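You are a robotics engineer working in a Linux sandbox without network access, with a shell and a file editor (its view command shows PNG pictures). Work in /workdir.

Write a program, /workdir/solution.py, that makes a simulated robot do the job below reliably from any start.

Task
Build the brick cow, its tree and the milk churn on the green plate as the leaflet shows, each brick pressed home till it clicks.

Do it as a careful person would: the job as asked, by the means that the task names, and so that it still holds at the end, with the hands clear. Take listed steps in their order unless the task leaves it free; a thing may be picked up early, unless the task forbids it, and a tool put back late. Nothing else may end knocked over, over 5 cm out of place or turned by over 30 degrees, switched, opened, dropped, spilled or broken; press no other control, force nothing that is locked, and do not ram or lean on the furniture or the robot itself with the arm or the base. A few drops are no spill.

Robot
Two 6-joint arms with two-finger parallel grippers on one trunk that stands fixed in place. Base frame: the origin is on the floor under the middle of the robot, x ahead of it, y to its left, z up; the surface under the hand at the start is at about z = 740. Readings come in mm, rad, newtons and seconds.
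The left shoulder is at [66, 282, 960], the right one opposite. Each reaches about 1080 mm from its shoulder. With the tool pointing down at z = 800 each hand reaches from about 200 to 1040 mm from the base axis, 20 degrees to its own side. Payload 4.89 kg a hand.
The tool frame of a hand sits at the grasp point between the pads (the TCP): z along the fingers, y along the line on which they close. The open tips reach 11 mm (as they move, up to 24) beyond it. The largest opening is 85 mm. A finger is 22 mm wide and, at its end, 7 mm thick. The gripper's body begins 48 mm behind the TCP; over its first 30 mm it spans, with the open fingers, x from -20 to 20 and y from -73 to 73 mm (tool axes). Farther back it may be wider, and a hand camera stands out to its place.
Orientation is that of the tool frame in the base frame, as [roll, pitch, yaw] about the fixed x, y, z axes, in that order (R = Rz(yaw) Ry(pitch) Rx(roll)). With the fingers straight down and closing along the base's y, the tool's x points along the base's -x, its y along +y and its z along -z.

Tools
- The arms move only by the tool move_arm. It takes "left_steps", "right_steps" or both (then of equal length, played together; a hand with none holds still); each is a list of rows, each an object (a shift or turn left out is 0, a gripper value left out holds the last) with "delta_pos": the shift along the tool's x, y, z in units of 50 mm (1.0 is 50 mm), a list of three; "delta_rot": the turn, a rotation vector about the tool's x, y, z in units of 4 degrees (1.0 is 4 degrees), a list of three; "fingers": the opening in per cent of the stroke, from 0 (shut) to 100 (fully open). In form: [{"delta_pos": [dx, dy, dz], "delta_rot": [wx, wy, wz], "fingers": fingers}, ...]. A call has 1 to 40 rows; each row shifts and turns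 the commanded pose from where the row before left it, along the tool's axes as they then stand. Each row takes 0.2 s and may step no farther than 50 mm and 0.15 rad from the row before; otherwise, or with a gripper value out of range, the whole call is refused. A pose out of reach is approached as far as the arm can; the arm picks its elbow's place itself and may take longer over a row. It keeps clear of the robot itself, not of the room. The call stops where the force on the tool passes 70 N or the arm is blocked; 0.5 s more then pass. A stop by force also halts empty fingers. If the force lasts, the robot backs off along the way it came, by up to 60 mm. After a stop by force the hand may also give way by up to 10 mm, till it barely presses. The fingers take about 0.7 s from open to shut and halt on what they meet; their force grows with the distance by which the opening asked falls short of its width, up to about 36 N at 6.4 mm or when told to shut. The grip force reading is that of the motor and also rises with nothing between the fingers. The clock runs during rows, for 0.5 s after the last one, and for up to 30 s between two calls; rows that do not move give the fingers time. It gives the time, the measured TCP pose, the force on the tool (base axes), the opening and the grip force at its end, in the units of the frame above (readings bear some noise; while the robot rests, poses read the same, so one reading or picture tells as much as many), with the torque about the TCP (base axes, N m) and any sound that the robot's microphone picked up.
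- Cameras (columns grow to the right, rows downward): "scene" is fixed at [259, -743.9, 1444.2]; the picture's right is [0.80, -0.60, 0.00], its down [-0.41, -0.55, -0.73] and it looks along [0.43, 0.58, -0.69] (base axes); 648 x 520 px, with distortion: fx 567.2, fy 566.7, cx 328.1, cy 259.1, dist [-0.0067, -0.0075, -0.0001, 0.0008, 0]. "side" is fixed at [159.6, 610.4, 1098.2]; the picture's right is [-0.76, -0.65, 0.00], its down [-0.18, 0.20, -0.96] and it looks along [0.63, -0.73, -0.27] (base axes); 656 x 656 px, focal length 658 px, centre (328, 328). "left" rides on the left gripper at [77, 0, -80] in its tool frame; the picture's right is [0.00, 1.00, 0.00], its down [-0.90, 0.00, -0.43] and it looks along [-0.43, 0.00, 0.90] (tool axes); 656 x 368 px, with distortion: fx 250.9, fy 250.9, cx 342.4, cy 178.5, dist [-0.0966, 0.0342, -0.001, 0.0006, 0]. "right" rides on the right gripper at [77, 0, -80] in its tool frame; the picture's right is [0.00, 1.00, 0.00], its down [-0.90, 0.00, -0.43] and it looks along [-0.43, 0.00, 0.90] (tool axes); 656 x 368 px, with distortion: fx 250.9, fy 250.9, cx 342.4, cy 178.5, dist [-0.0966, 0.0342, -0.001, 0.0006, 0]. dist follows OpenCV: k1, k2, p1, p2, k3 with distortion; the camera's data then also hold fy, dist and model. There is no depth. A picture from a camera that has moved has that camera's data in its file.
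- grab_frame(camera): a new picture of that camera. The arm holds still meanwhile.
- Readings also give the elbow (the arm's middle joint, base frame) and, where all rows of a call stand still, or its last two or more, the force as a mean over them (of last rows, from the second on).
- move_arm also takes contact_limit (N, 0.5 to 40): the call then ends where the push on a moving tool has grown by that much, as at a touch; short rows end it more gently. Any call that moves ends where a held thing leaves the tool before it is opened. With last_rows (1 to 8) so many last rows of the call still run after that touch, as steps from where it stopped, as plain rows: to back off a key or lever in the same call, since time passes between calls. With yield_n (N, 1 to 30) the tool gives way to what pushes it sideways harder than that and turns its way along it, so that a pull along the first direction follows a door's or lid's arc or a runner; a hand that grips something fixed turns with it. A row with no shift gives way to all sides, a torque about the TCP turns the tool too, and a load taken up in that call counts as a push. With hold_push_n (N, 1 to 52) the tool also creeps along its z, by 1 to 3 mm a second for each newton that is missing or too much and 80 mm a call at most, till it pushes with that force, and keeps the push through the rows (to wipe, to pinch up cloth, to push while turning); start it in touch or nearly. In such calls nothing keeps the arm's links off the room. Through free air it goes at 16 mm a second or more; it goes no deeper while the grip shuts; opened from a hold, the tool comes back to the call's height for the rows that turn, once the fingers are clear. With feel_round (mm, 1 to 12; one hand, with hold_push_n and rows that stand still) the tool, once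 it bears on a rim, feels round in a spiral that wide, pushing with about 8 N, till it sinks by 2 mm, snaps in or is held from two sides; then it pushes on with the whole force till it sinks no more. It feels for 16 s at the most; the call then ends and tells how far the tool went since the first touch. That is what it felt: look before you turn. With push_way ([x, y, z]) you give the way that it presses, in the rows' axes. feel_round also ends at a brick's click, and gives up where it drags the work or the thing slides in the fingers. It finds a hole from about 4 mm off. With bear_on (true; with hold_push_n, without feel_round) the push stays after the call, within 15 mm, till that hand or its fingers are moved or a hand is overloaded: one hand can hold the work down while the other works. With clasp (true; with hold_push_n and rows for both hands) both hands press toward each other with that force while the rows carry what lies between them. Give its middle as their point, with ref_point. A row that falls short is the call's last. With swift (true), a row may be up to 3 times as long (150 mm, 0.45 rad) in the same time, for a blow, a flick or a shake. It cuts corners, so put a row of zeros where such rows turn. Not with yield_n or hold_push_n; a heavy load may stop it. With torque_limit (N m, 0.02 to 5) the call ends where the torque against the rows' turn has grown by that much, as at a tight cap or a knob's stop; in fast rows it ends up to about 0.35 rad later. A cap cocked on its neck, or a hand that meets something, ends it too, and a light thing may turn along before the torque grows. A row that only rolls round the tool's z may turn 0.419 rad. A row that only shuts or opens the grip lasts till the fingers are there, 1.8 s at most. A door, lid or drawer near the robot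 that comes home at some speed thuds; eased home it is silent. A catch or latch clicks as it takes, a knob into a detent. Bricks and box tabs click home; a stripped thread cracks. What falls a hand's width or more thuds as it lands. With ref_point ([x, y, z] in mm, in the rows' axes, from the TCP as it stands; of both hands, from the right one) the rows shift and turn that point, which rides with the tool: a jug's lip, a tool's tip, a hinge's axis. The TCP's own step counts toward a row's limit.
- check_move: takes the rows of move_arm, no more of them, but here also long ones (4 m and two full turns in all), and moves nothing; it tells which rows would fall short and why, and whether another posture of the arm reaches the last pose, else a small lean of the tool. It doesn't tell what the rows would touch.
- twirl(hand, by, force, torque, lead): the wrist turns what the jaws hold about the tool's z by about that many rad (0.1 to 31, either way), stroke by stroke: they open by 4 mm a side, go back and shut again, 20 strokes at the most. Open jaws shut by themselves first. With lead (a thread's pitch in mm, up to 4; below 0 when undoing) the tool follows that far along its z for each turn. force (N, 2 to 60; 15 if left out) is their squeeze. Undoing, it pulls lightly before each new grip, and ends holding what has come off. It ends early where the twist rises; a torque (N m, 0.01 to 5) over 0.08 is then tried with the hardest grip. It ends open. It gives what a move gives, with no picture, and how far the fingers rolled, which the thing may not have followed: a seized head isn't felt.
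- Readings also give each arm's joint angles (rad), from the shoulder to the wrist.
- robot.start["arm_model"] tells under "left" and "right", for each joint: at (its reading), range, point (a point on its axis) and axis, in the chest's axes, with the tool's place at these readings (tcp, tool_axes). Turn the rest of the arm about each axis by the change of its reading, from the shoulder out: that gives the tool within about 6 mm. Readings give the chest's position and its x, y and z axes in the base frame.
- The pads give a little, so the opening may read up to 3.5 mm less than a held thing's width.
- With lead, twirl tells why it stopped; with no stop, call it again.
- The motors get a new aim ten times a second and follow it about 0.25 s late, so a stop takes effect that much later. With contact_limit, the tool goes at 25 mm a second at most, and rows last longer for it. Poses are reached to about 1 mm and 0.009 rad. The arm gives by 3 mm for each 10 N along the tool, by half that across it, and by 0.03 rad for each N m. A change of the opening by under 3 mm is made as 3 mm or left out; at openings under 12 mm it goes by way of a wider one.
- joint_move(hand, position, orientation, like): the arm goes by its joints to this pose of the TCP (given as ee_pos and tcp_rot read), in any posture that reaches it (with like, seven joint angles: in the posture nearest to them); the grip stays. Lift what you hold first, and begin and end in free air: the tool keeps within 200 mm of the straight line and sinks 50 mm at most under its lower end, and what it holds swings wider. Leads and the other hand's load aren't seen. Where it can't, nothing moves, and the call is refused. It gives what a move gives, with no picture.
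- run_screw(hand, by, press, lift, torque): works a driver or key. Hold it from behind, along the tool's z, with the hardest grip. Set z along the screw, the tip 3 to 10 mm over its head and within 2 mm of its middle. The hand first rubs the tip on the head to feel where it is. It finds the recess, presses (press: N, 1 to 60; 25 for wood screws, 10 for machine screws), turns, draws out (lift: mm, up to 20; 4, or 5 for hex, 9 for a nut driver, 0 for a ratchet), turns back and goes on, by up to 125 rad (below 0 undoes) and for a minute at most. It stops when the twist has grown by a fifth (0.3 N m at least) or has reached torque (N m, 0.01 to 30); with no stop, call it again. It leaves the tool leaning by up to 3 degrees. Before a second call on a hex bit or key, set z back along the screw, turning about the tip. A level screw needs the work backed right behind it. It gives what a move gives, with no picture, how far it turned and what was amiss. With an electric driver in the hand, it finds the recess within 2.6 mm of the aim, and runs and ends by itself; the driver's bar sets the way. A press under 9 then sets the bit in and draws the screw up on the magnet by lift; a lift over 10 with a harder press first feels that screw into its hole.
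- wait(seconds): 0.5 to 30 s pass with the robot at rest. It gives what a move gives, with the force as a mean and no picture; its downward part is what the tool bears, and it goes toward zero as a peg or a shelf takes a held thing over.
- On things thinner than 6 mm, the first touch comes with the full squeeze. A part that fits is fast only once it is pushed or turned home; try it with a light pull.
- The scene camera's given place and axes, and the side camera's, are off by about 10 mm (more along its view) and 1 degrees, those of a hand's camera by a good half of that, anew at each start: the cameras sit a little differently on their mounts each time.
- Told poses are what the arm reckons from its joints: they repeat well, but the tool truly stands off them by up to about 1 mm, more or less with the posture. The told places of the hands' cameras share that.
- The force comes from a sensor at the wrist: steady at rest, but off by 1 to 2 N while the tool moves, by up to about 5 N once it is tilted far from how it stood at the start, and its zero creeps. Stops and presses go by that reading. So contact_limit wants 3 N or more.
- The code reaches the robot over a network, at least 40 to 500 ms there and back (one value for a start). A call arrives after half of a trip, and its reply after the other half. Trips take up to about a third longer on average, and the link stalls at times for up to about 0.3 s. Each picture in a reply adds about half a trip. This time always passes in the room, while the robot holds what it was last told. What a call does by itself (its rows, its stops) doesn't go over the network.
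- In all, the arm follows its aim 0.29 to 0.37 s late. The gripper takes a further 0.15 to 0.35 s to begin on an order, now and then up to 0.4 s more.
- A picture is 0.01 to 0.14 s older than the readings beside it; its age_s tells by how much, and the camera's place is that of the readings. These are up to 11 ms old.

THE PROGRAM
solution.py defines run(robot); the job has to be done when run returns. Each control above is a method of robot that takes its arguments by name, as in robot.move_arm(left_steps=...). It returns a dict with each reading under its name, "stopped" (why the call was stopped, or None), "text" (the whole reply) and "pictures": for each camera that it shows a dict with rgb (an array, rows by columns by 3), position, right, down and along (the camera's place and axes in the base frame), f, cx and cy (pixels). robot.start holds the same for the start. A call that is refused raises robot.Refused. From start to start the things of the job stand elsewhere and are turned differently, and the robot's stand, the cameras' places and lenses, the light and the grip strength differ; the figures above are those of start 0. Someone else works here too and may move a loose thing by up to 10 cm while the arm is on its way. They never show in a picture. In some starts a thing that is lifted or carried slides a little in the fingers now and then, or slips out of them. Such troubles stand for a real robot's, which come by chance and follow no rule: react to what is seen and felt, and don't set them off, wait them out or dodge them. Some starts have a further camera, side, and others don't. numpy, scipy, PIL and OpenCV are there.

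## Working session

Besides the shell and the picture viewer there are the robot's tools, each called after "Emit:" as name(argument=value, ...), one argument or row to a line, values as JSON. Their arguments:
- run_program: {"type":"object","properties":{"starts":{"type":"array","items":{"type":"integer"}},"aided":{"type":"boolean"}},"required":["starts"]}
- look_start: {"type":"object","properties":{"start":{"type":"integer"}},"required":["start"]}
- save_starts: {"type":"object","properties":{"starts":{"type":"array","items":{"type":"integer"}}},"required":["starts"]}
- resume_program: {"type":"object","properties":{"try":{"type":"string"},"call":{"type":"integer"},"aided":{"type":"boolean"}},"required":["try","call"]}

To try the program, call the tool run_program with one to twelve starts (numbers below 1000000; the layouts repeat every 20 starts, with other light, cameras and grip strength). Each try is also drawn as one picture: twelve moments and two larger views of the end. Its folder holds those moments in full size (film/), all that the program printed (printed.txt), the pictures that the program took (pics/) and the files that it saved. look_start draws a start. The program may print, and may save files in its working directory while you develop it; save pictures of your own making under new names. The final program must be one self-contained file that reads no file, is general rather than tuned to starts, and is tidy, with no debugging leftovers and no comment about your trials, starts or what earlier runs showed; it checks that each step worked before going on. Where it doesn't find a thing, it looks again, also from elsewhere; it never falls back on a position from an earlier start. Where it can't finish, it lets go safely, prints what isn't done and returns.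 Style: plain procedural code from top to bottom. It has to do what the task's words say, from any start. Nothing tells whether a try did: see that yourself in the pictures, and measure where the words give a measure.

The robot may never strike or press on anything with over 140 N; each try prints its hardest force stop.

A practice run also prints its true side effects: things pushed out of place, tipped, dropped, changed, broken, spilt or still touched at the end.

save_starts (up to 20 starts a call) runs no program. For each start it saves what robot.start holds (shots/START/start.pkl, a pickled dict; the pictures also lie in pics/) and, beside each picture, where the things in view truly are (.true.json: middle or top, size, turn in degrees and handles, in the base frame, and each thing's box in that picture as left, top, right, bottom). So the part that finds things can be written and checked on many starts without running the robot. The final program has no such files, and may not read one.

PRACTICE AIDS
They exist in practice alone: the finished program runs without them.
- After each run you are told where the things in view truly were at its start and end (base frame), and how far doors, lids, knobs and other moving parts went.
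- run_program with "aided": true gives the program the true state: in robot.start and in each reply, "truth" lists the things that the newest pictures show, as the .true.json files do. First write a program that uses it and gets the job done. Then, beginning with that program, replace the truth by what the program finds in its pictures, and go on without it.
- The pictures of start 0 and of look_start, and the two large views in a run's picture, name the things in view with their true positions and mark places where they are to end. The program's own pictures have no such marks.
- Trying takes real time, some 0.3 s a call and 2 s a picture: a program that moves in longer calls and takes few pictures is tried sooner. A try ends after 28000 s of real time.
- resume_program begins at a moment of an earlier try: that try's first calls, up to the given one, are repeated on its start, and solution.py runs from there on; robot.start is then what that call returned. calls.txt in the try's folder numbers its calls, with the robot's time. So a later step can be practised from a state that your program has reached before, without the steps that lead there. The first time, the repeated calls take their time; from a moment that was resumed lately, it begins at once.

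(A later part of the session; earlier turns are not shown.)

View /workdir/pics/m6.png

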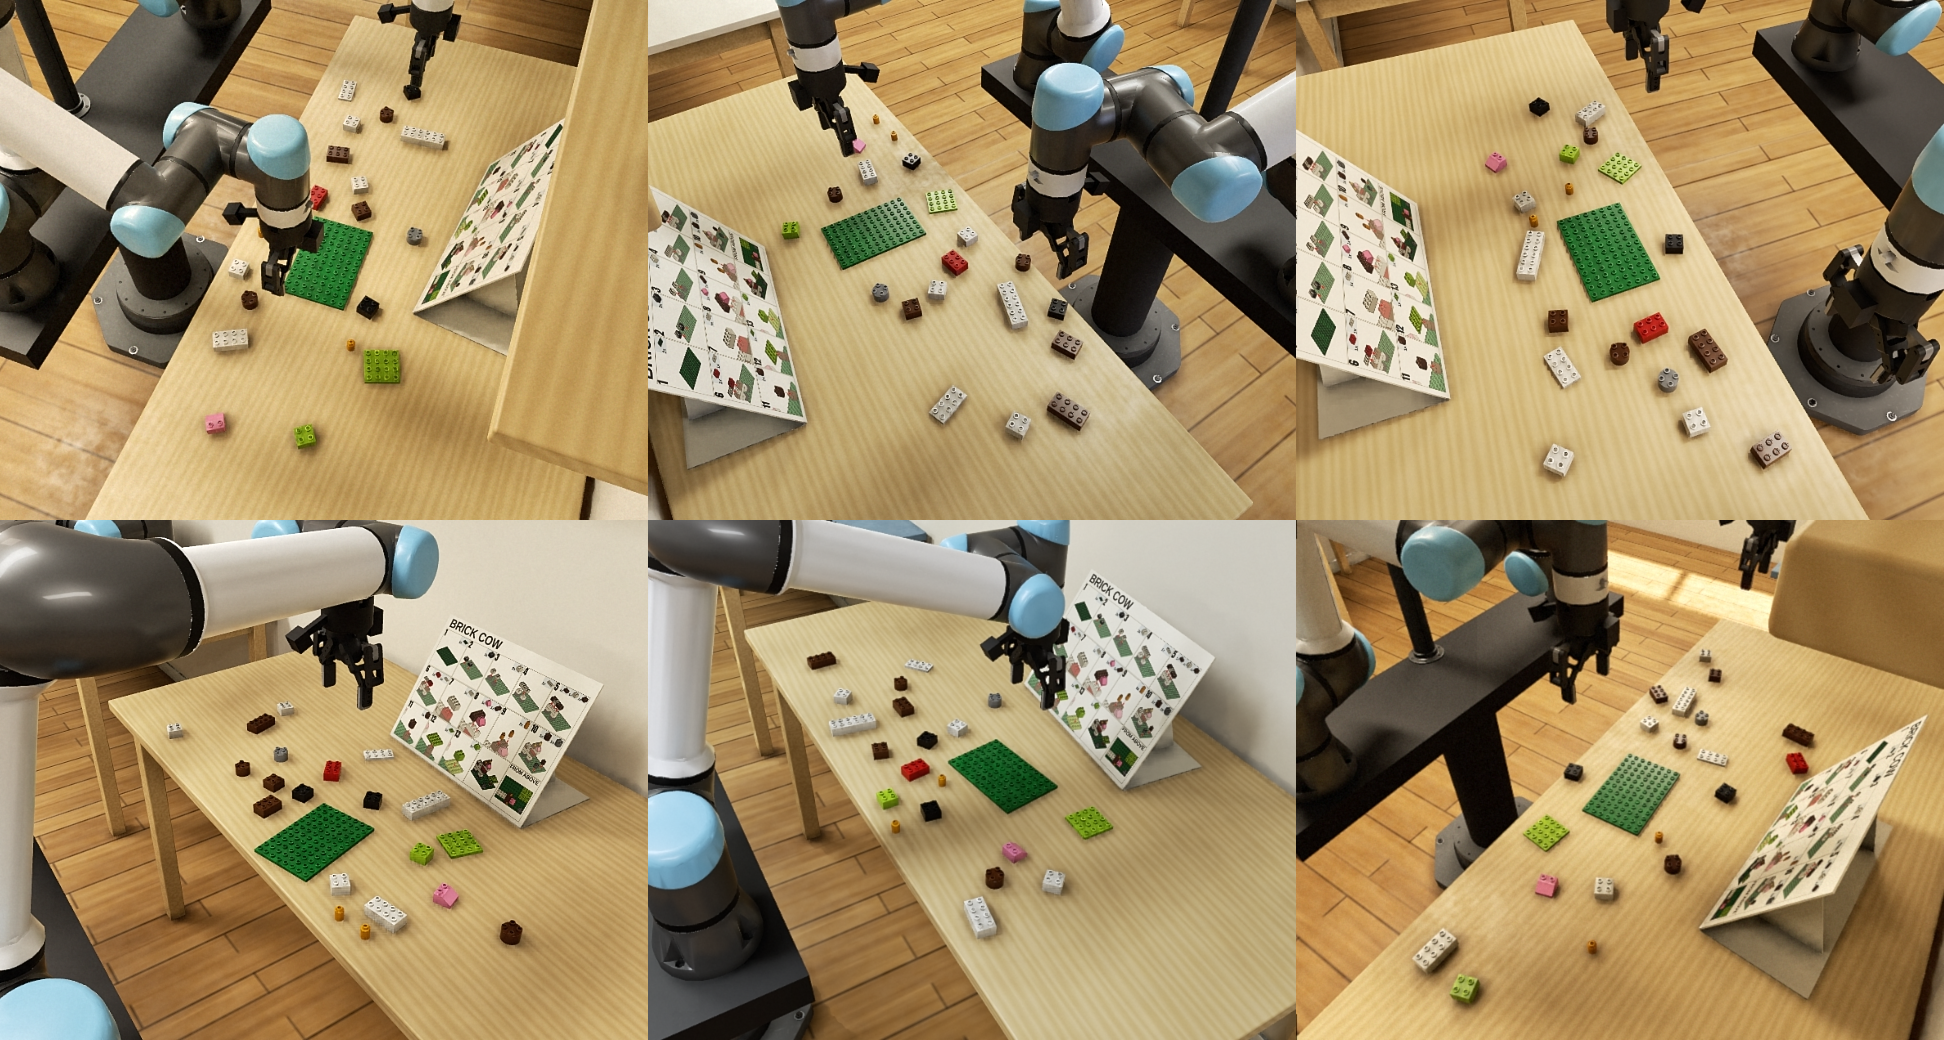

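View /workdir/pics/m12.png

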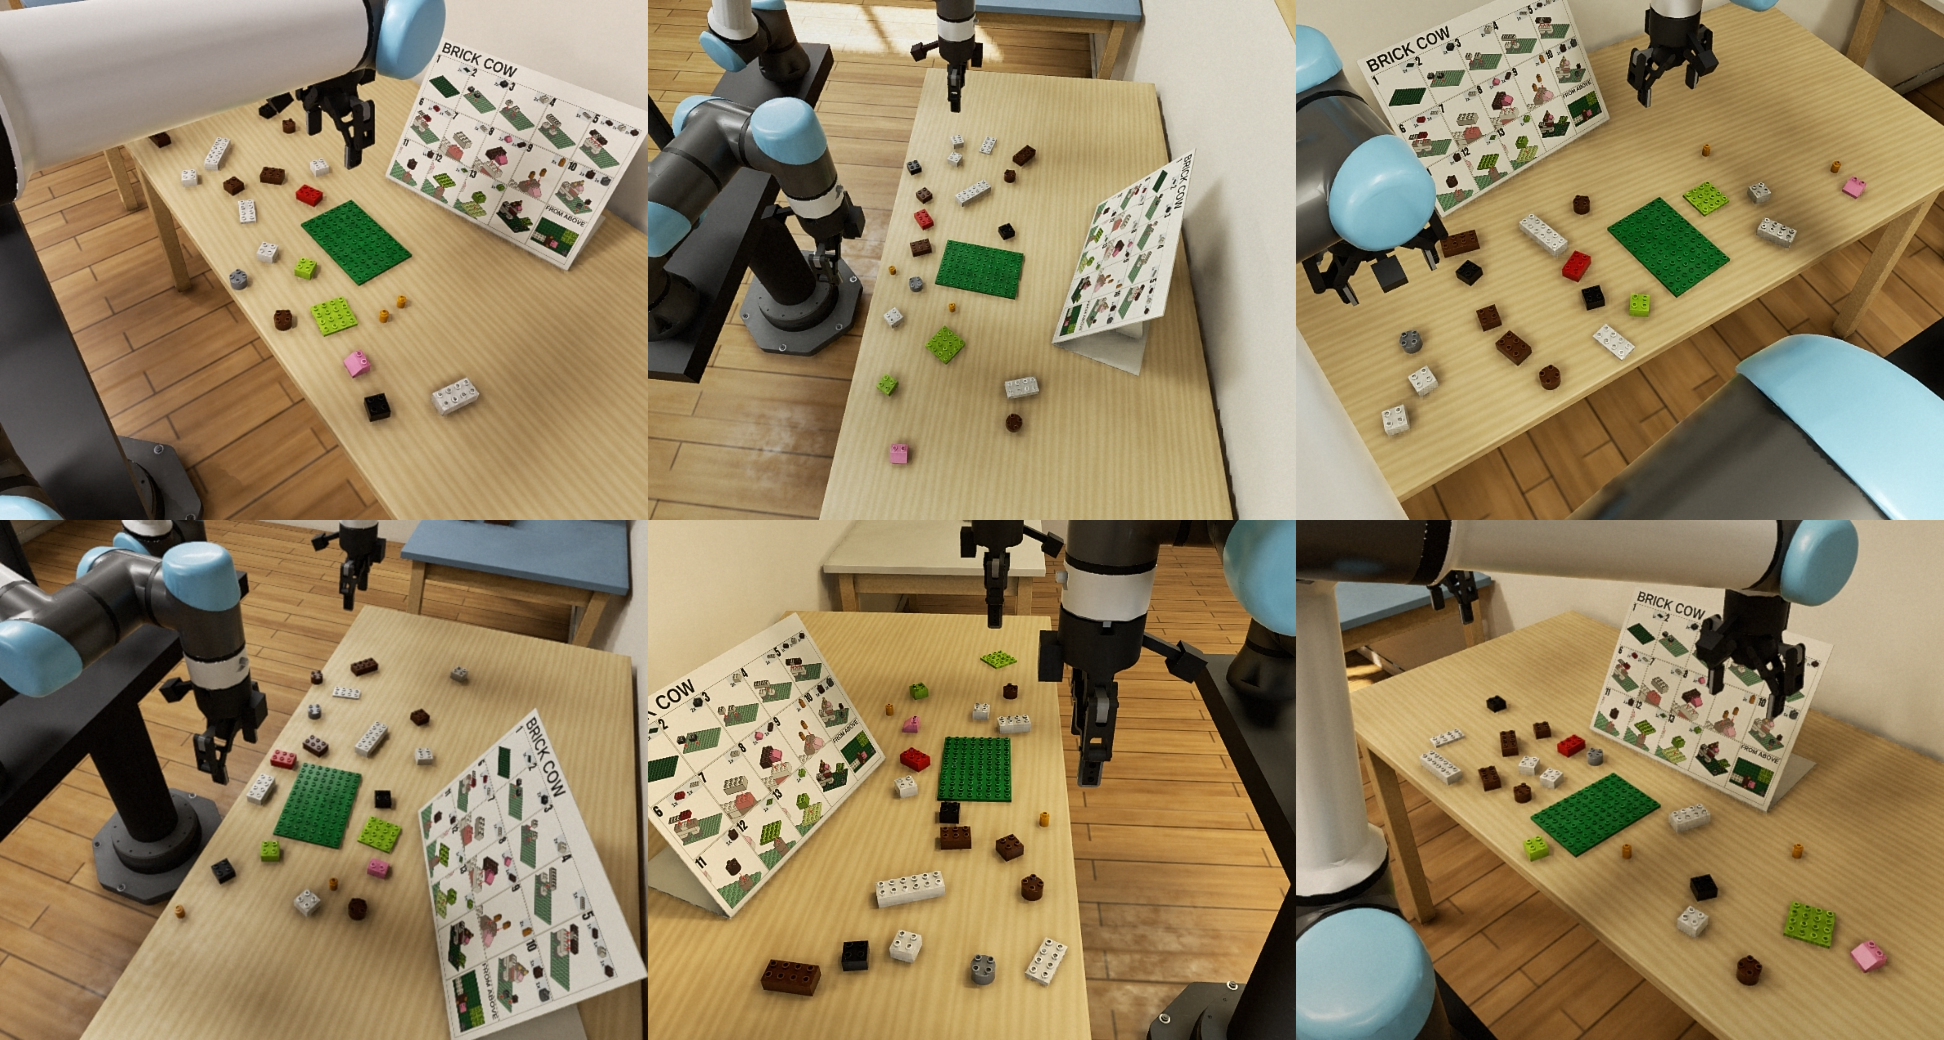

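```bash
cd /workdir; cat > /tmp/a.py <<'E'
import pickle,numpy as np,cv2
s=pickle.load(open('shots/0/start.pkl','rb'))
def ray(p,u,v):
    K=np.array([[p['f'],0,p['cx']],[0,p.get('fy',p['f']),p['cy']],[0,0,1]])
    x,y=cv2.undistortPoints(np.array([[[u,v]]],float),K,np.array(p.get('dist',np.zeros(5))))[0,0]
    return p['position'],x*p['right']+y*p['down']+p['along']
p=s['pictures']['scene']
B=[]
for u,v in [(517,243),(366,143)]:
    o,d=ray(p,u,v); q=o+d*(740-o[2])/d[2]; B.append(q); print(q)
e=(B[0]-B[1]); print(np.linalg.norm(e)); e/=np.linalg.norm(e)
for (u,v),b in zip([(613,88),(428,12)],B):
    o,d=ray(p,u,v); q=o+d*((b-o)@e)/(d@e); print(q,np.linalg.norm(q-b))
im=cv2.imread('shots/14/pics/000_scene.png')[0:230,50:330]
cv2.imwrite('pics/l14.png',cv2.resize(im,None,fx=5,fy=5,interpolation=cv2.INTER_CUBIC))
E
python3 /tmp/a.py
```

```text
[1010.67774001 -324.21264254  740.        ]
[1005.3879409   110.27897625  740.        ]
434.5238184205466
[1165.437386   -322.32849241 1002.51313989] 304.74127824477284
[1160.5945232   112.16856769 1000.65104336] 303.3671375540156
```

View /workdir/pics/l14.png

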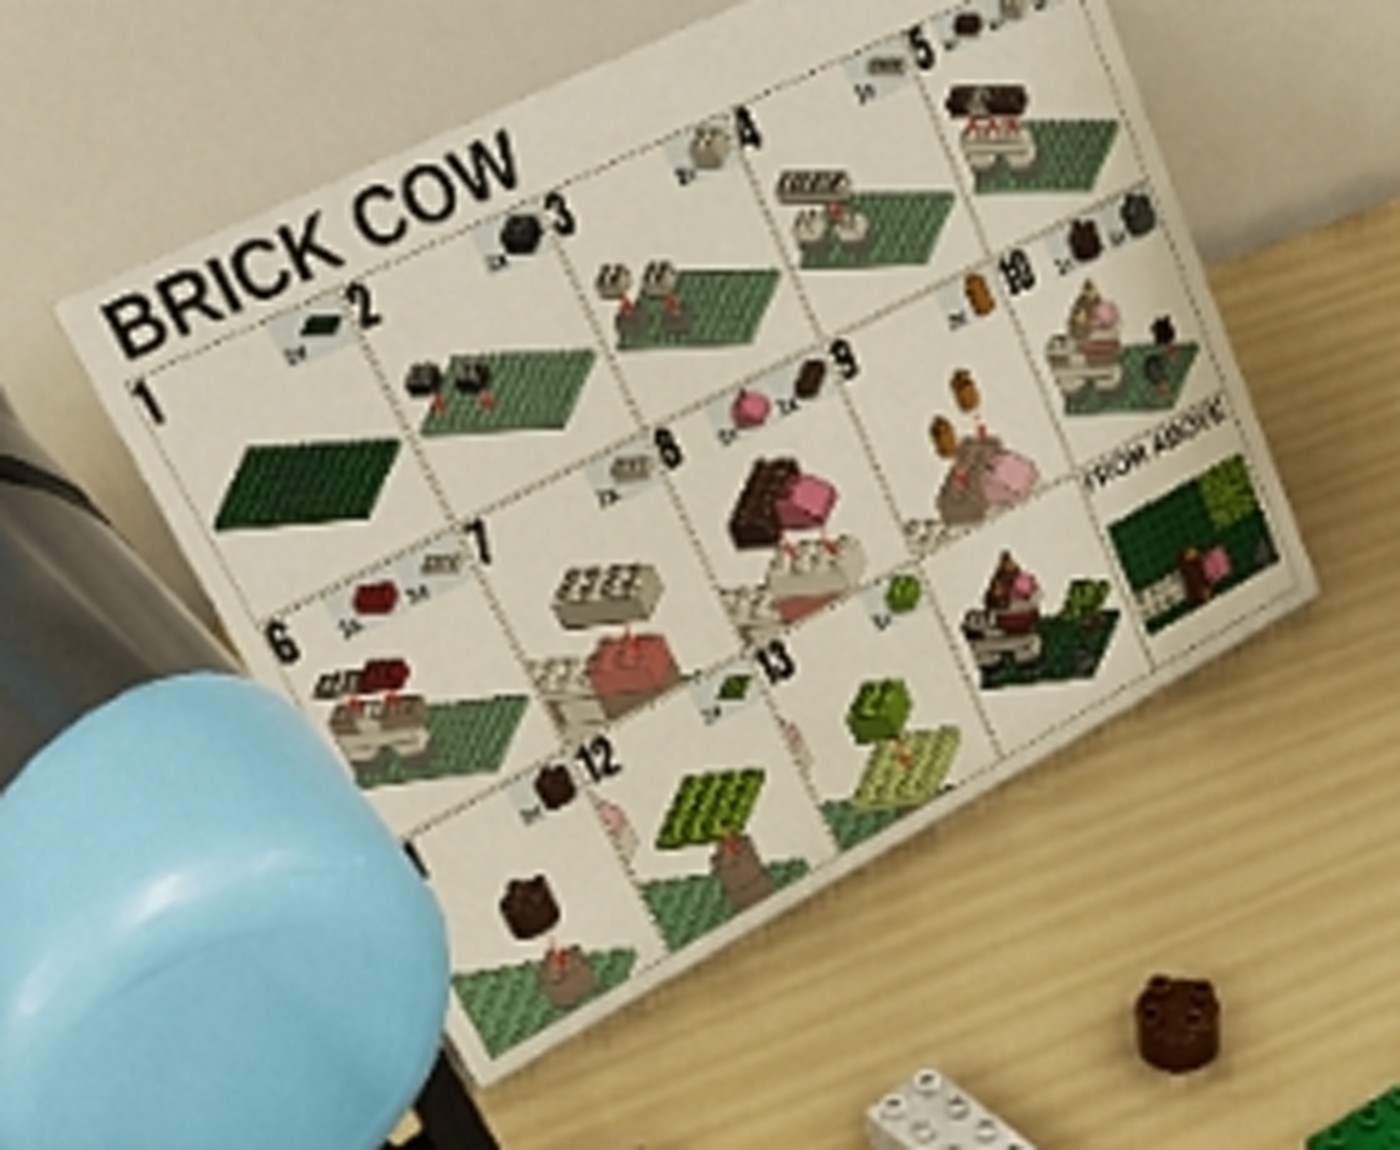

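```bash
cd /workdir; mkdir -p dev; cat > dev/lib0.py <<'E'
import numpy as np, cv2, pickle, time
from scipy.spatial.transform import Rotation as Rot
S = {}
def pose(h):
    r = S['r']
    return np.array(r[h+'_ee_pos'], float), Rot.from_euler('xyz', r[h+'_tcp_rot']).as_matrix()
def down(yaw):
    return Rot.from_euler('z', yaw).as_matrix() @ np.diag([-1., 1, -1])
def rows_to(p, R, q, Q, fingers=None, step=45, rstep=0.14):
    w = Rot.from_matrix(R.T @ Q).as_rotvec()
    n = int(max(1, np.ceil(np.linalg.norm(q-p)/step), np.ceil(np.linalg.norm(w)/rstep)))
    rows = []
    for i in range(n):
        Ri = R @ Rot.from_rotvec(w*i/n).as_matrix()
        row = {'delta_pos': (Ri.T @ (q-p)/n/50).tolist(), 'delta_rot': (np.degrees(w)/n/4).tolist()}
        if fingers is not None: row['fingers'] = fingers
        rows.append(row)
    return rows
def go(robot, h, q, Q, fingers=None, step=45, **kw):
    p, R = pose(h)
    rows = rows_to(p, R, np.array(q, float), Q, fingers, step)
    for i in range(0, len(rows), 40):
        S['r'] = robot.move_arm(**{h+'_steps': rows[i:i+40]}, **kw)
    p, R = pose(h)
    r = S['r']
    print('go', h, 'err', (p-q).round(2), Rot.from_matrix(R@Q.T).as_rotvec().round(4), r['stopped'], r['clock'], list(r.get('pictures', {})), r[h+'_wrist_force'], r[h+'_gripper_width'])
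    return r
E
cat dev/lib0.py - > solution.py <<'E'
def run(robot):
    S['r'] = robot.start
    Q = Rot.from_euler('y', -np.radians(34.5)).as_matrix() @ down(0)
    n = np.array([-0.866, 0, 0.5]); up = np.array([0.5, 0, 0.866])
    go(robot, 'left', [560, 450, 1000], down(0))
    print(S['r']['text'])
    out = []
    for row, s in enumerate([225, 135, 50]):
        cols = [62, -22, -106, -190, -274]
        if row % 2 == 0: cols = cols[::-1]
        for y in cols:
            c = np.array([1005, y, 740]) + up*(s+5) + n*137
            go(robot, 'right', c - Q @ np.array([77, 0, -80]), Q)
            r = robot.grab_frame(camera='right')
            if not out: print(r['text'], list(r))
            out.append(r['pictures']['right'])
    pickle.dump(out, open('leaf.pkl', 'wb'))
    go(robot, 'right', [700, -250, 1000], Q)
E
```

```text
(no output)
```

Emit:
run_program(
  starts=[0],
)

```text
start 0: the program ran to its end; ended at 29 s after 32 calls; force stops 0; side effects: none; picture: runs/002_start0/film.png
truly, at the start (base frame, mm): green base plate middle [662.0, -116.0, 745.0], turned 34.0 degrees; black two-by-two brick middle [726.0, 323.0, 752.0], turned -10.0 degrees; black two-by-two brick middle [663.0, -407.0, 752.0], turned -46.0 degrees; white two-by-two brick middle [694.0, -486.0, 752.0], turned 137.0 degrees; white two-by-two brick middle [917.0, 185.0, 752.0], turned 135.0 degrees; white two-by-six brick middle [937.0, 48.0, 752.0], turned 92.0 degrees; brown two-by-two brick middle [727.0, 46.0, 752.0], turned 88.0 degrees; white two-by-two brick middle [590.0, 152.0, 752.0], turned -167.0 degrees; brown two-by-three brick middle [675.0, 220.0, 752.0], turned 168.0 degrees; white two-by-four building plate middle [803.0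, 44.0, 745.0], turned -130.0 degrees; red two-by-three brick middle [637.0, 55.0, 752.0], turned 40.0 degrees; white two-by-four brick middle [661.0, -343.0, 752.0], turned -171.0 degrees; brown two-by-four brick middle [829.0, 183.0, 752.0], turned 179.0 degrees; pink two-by-two sloped brick middle [626.0, -562.0, 752.0], turned 172.0 degrees; yellow round brick middle [570.0, -513.0, 752.0], turned 98.0 degrees; yellow round brick middle [720.0, -266.0, 752.0], turned 82.0 degrees
truly, at the end (base frame, mm): green base plate middle [662.0, -116.0, 745.0], turned 34.0 degrees; black two-by-two brick middle [726.0, 323.0, 752.0], turned -10.0 degrees; black two-by-two brick middle [663.0, -407.0, 752.0], turned -46.0 degrees; white two-by-two brick middle [694.0, -486.0, 752.0], turned 137.0 degrees; white two-by-two brick middle [917.0, 185.0, 752.0], turned 135.0 degrees; white two-by-six brick middle [937.0, 48.0, 752.0], turned 92.0 degrees; brown two-by-two brick middle [727.0, 46.0, 752.0], turned 88.0 degrees; white two-by-two brick middle [590.0, 152.0, 752.0], turned -167.0 degrees; brown two-by-three brick middle [675.0, 220.0, 752.0], turned 168.0 degrees; white two-by-four building plate middle [803.0, 44.0, 745.0], turned -130.0 degrees; red two-by-three brick middle [637.0, 55.0, 752.0], turned 40.0 degrees; white two-by-four brick middle [661.0, -343.0, 752.0], turned -171.0 degrees; brown two-by-four brick middle [829.0, 183.0, 752.0], turned 179.0 degrees; pink two-by-two sloped brick middle [626.0, -562.0, 752.0], turned 172.0 degrees; yellow round brick middle [570.0, -513.0, 752.0], turned 98.0 degrees; yellow round brick middle [720.0, -266.0, 752.0], turned 82.0 degrees
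go left err [-0.7  0.7 -0.3] [-0.0056 -0.      0.0004] None 1.6 [] [0.1, -0.5, -0.2] 85.1
clock: 1.6
left_ee_pos: [559.3, 450.7, 999.7]
left_tcp_rot: [-3.136, 0.0, 3.142]
left_wrist_force: [0.1, -0.5, -0.2]
left_torque: [0.07, 0.01, 0.0]
left_gripper_width: 85.1
left_gripper_force: 0.1
left_joint angles: [-0.335, 0.04, 0.0, 1.904, 1.943, 1.567, -0.333]
left_elbow: [77.8, 419.0, 1385.0]
right_ee_pos: [614.0, -237.0, 1083.2]
right_tcp_rot: [3.142, 0.0, 3.141]
right_wrist_force: [0.3, -0.1, 0.1]
right_torque: [0.02, 0.05, 0.02]
right_gripper_width: 85.1
right_gripper_force: 0.1
right_joint angles: [0.087, 0.188, 0.0, 1.517, 1.703, 1.571, 0.087]
right_elbow: [138.9, -406.0, 1378.0]
left joints allow a turn about the tool's z of: [2.618, -3.316]
chest position: [-0.1, -0.0, 960.1]
chest axes: [[1.0, 0.0001, 0.0001], [-0.0001, 1.0, 0.0], [-0.0001, 0.0, 1.0]]
go right err [-45.23   3.4    8.44] [-0.0015  0.0511  0.0047] None 4.8 [] [-0.5, -0.7, -0.5] 85.1
taken ['stopped', 'text', 'taken', 'pictures']
go right err [-44.63 -78.     6.84] [0.0046 0.0451 0.0047] None 6.0 [] [0.1, -0.7, 0.2] 85.1
go right err [ -44.53 -156.7     7.54] [0.0004 0.0381 0.0059] None 7.3 [] [0.1, -0.2, -1.0] 85.1
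go right err [ -44.93 -231.2     6.04] [0.0004 0.0371 0.0059] None 8.5 [] [-0.3, -0.9, -0.5] 85.1
go right err [ -45.33 -306.2     5.44] [0.0072 0.0311 0.0042] None 9.6 [] [0.3, -0.8, -0.1] 85.1
go right err [  -1.83 -287.2    77.48] [0.0013 0.0241 0.0045] None 10.9 [] [0.3, -1.2, -0.3] 85.1
go right err [  -3.43 -183.4    69.28] [0.003  0.0171 0.0036] None 12.4 [] [0.0, -1.3, 0.1] 85.1
go right err [ -4.53 -75.2   52.68] [0.0046 0.0051 0.0027] None 13.9 [] [-0.2, -0.8, 0.0] 85.1
go right err [-0.23  0.1   0.28] [-0.0013  0.0021  0.0027] None 15.3 [] [0.0, -0.7, 0.0] 85.1
go right err [-0.83 -1.   -0.72] [-0.0005  0.0021 -0.0019] None 16.8 [] [0.2, -1.0, -0.3] 85.1
go right err [-0.03  0.9   0.29] [-0.0003 -0.0019 -0.0058] None 18.1 [] [0.8, -0.5, -0.3] 85.1
go right err [ 0.37 -1.6  -0.41] [0.0005 0.0021 0.0039] None 20.4 [] [-0.1, -0.7, -0.7] 85.1
go right err [-0.73  0.    0.29] [-0.0013  0.0031  0.0027] None 21.7 [] [-0.2, -1.4, 0.4] 85.1
go right err [ -0.93 -10.5   -0.21] [ 0.0037 -0.0069 -0.005 ] None 23.4 [] [0.1, -1.2, -0.4] 85.1
go right err [-2.43e+00 -9.01e+01 -1.00e-02] [ 0.0054 -0.0089 -0.0038] None 25.4 [] [0.3, -1.2, -0.4] 85.1
go right err [ 0.9 -1.4  0.5] [ 0.0013 -0.0029  0.0015] None 28.7 [] [0.3, 0.1, -1.2] 85.1
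```

```bash
cd /workdir; ls runs/002_start0 runs/002_start0/pics | head -60; cat runs/002_start0/calls.txt | head -5; cat > /tmp/a.py <<'E'
import pickle,numpy as np,cv2
L=pickle.load(open('runs/002_start0/leaf.pkl','rb'))
ims=[cv2.cvtColor(p['rgb'],cv2.COLOR_RGB2BGR)[::-1,::-1] for p in L]
cv2.imwrite('pics/leaf_a.png',np.vstack([np.hstack(ims[i:i+3]) for i in range(0,15,3)]))
E
python3 /tmp/a.py
```

```text
runs/002_start0:
calls.txt
film
film.png
leaf.pkl
pics
printed.txt
solution.py

runs/002_start0/pics:
000_left.json
000_left.png
000_right.json
000_right.png
000_scene.json
000_scene.png
000_side.json
000_side.png
003_right.json
003_right.png
006_right.json
006_right.png
008_right.json
008_right.png
010_right.json
010_right.png
012_right.json
012_right.png
014_right.json
014_right.png
017_right.json
017_right.png
019_right.json
019_right.png
021_right.json
021_right.png
024_right.json
024_right.png
026_right.json
026_right.png
028_right.json
028_right.png
030_right.json
030_right.png
033_right.json
033_right.png
035_right.json
035_right.png
1 1.6 s move_arm
2 4.8 s move_arm
3 4.9 s grab_frame
4 6.0 s move_arm
5 6.1 s grab_frame
```

View /workdir/pics/leaf_a.png

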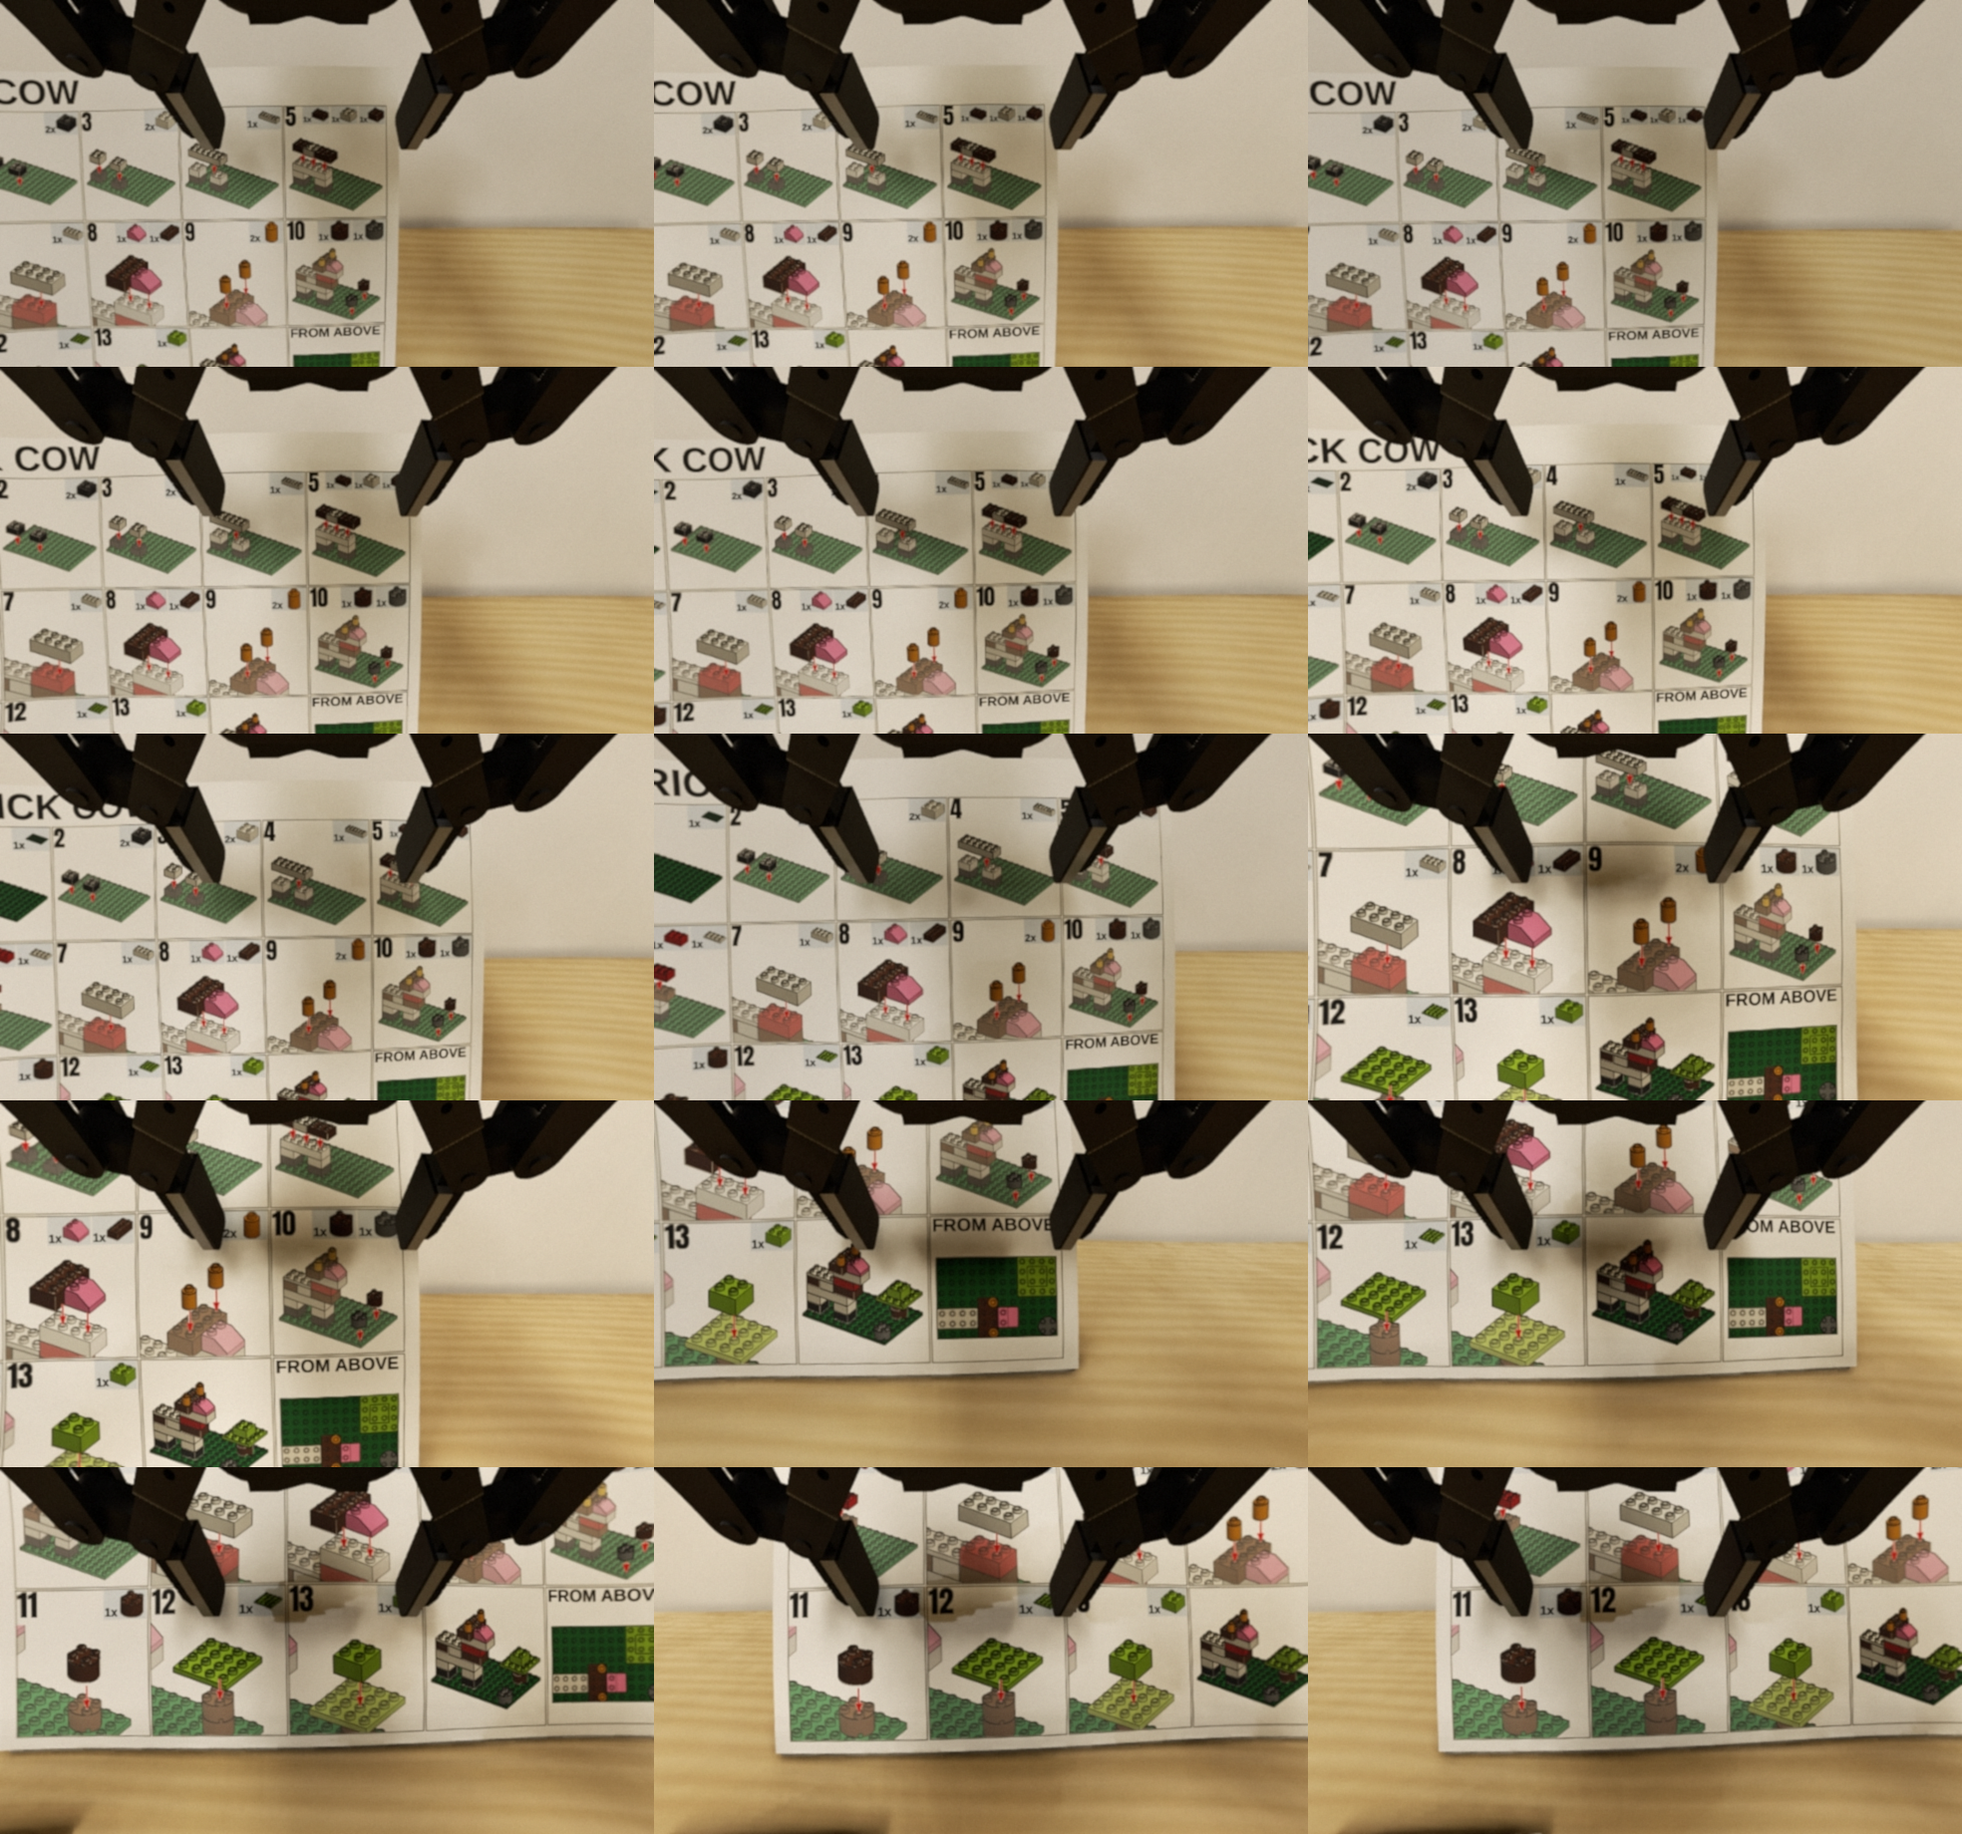

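```bash
cd /workdir; cat > /tmp/a.py <<'E'
import pickle,numpy as np,cv2
L=pickle.load(open('runs/002_start0/leaf.pkl','rb'))
ims=[cv2.cvtColor(p['rgb'],cv2.COLOR_RGB2BGR)[::-1,::-1] for p in L]
def g(x): return (255*(x/255.)**0.6).astype(np.uint8)
a=cv2.resize(g(ims[10][120:265,275:420]),None,fx=6,fy=6,interpolation=cv2.INTER_CUBIC)
b=cv2.resize(g(ims[11][120:265,275:420]),None,fx=6,fy=6,interpolation=cv2.INTER_CUBIC)
cv2.imwrite('pics/leaf_b.png',np.hstack([a,b]))
E
python3 /tmp/a.py; python3 -c "
import cv2,numpy as np
ims=[cv2.imread(f'/workdir/shots/{i}/pics/000_{c}.png') for i in (19,) for c in ('scene','side')]
cv2.imwrite('/workdir/pics/a.png',np.hstack([np.vstack([ims[0],np.zeros((136,648,3),np.uint8)]),ims[1]]))"
```

```text
(no output)
```

View /workdir/pics/leaf_b.png

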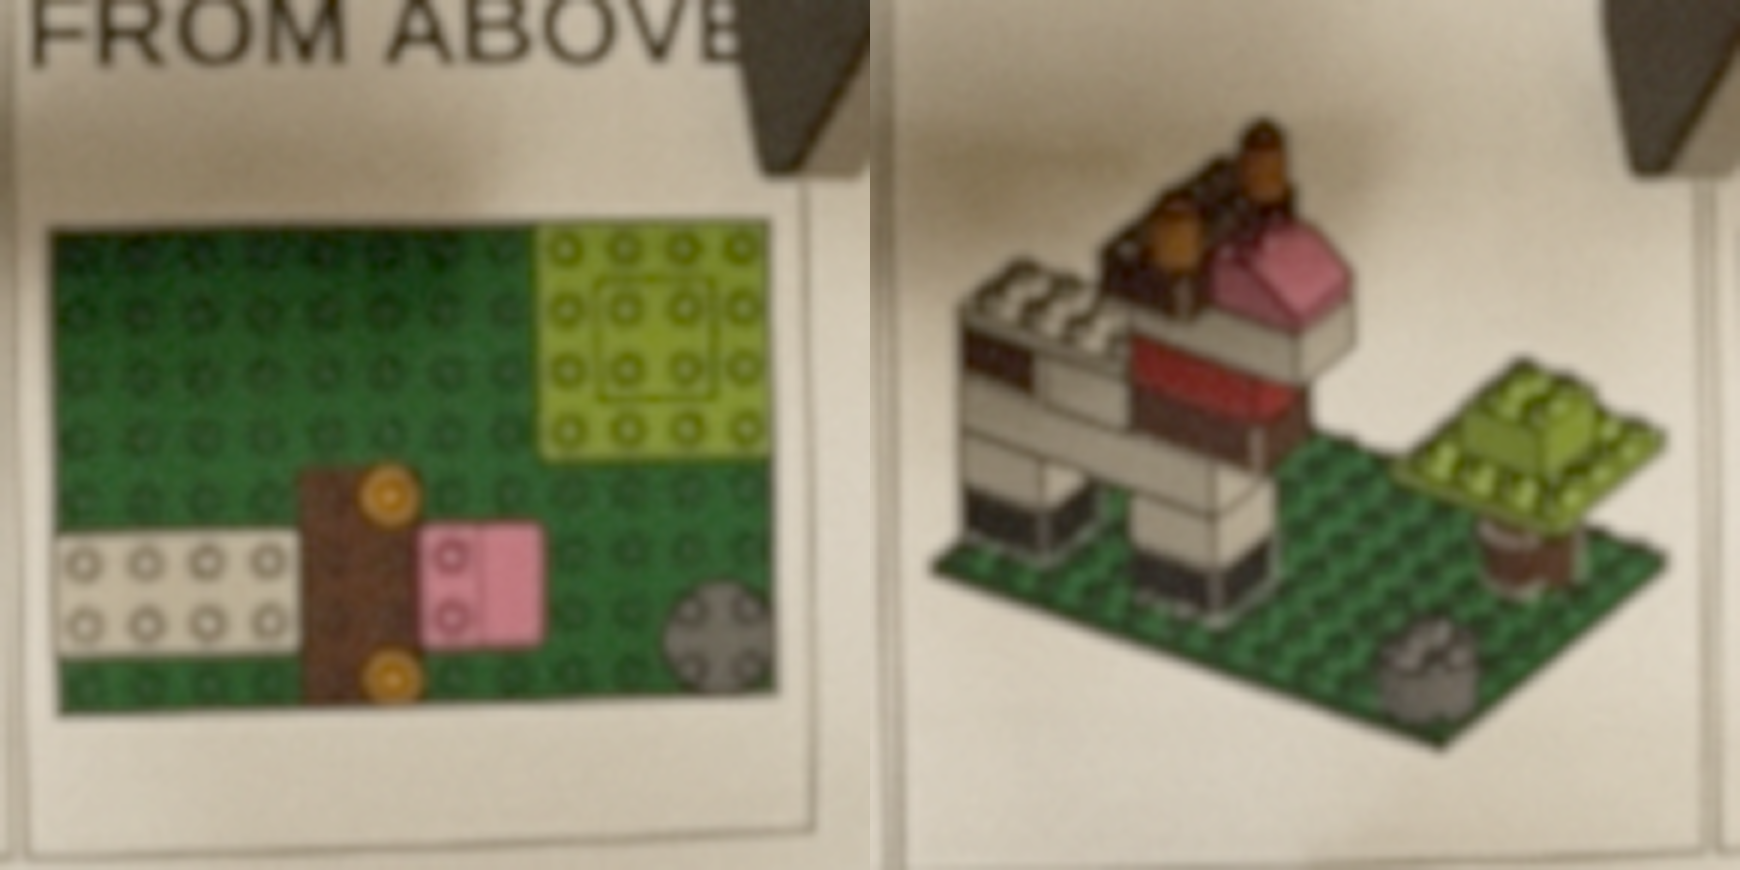

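View /workdir/pics/a.png

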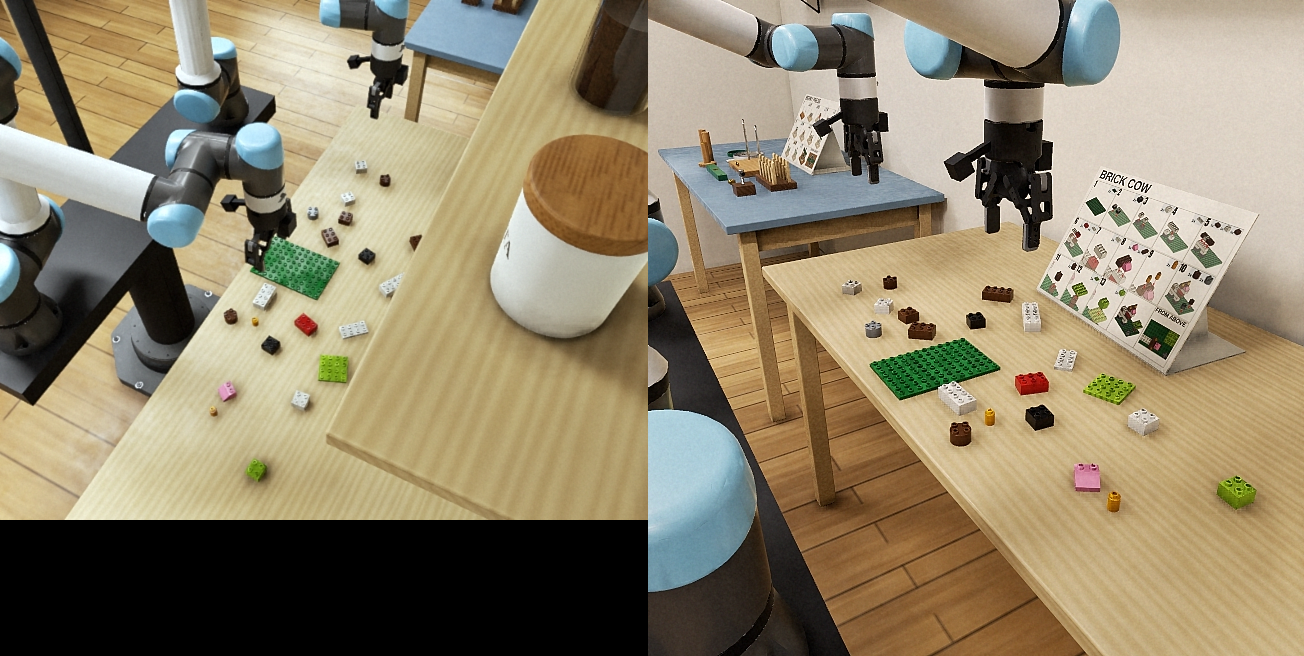

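```bash
cd /workdir
cat dev/lib0.py - > solution.py <<'E'
def run(robot):
    S['r'] = robot.start
    out = []
    def snap(h, tag):
        r = robot.grab_frame(camera=h)
        out.append((tag, h, pose(h), r['pictures'][h]))
    go(robot, 'left', [560, 450, 1000], down(0))
    h = 'right'
    q = np.array([662, -116, 830.]); Q = down(0.3)
    go(robot, h, q, Q)
    for i in range(2):
        S['r'] = robot.wait(seconds=0.5); p, R = pose(h); print('wait', (p-q).round(2), Rot.from_matrix(R@Q.T).as_rotvec().round(4))
    for i in range(2):
        S['r'] = robot.move_arm(right_steps=[{}]); p, R = pose(h); print('zero', (p-q).round(2), Rot.from_matrix(R@Q.T).as_rotvec().round(4))
    for i in range(4):
        go(robot, h, q, Q)
    for i in range(6):
        S['r'] = robot.move_arm(right_steps=[{'delta_pos': [0.004, 0, 0]}]); p, R = pose(h); print('0.2', (p-q).round(2), Rot.from_matrix(R@Q.T).as_rotvec().round(4))
    c = np.array([662, -116, 746.])
    for yaw, tilt, roll, d in [(0, 0, 0, 160), (0, 0, 0, 230), (-70, 0, 0, 170), (-140, 0, 0, 170), (70, 0, 0, 170), (140, 0, 0, 170), (0, 25, 0, 180), (0, 0, 20, 180), (0, 0, -20, 180)]:
        Q = down(np.radians(yaw)) @ Rot.from_euler('xy', [roll, tilt], degrees=True).as_matrix()
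        cam = c - Q @ np.array([-0.26, 0, 0.966])*d
        q = cam - Q @ np.array([77, 0, -80])
        go(robot, h, q, Q); go(robot, h, q, Q)
        snap(h, 'plate')
    for xy in [(663, -407), (694, -486), (661, -343), (626, -562), (570, -513), (720, -266), (575, -345), (590, -265), (745, -345), (727, 46), (637, 55), (803, 44)]:
        go(robot, h, [xy[0]+30, xy[1], 810], down(0))
        snap(h, 'brick')
    pickle.dump(out, open('data.pkl', 'wb'))
    go(robot, h, [600, -250, 950], down(0))
E
```

```text
(no output)
```

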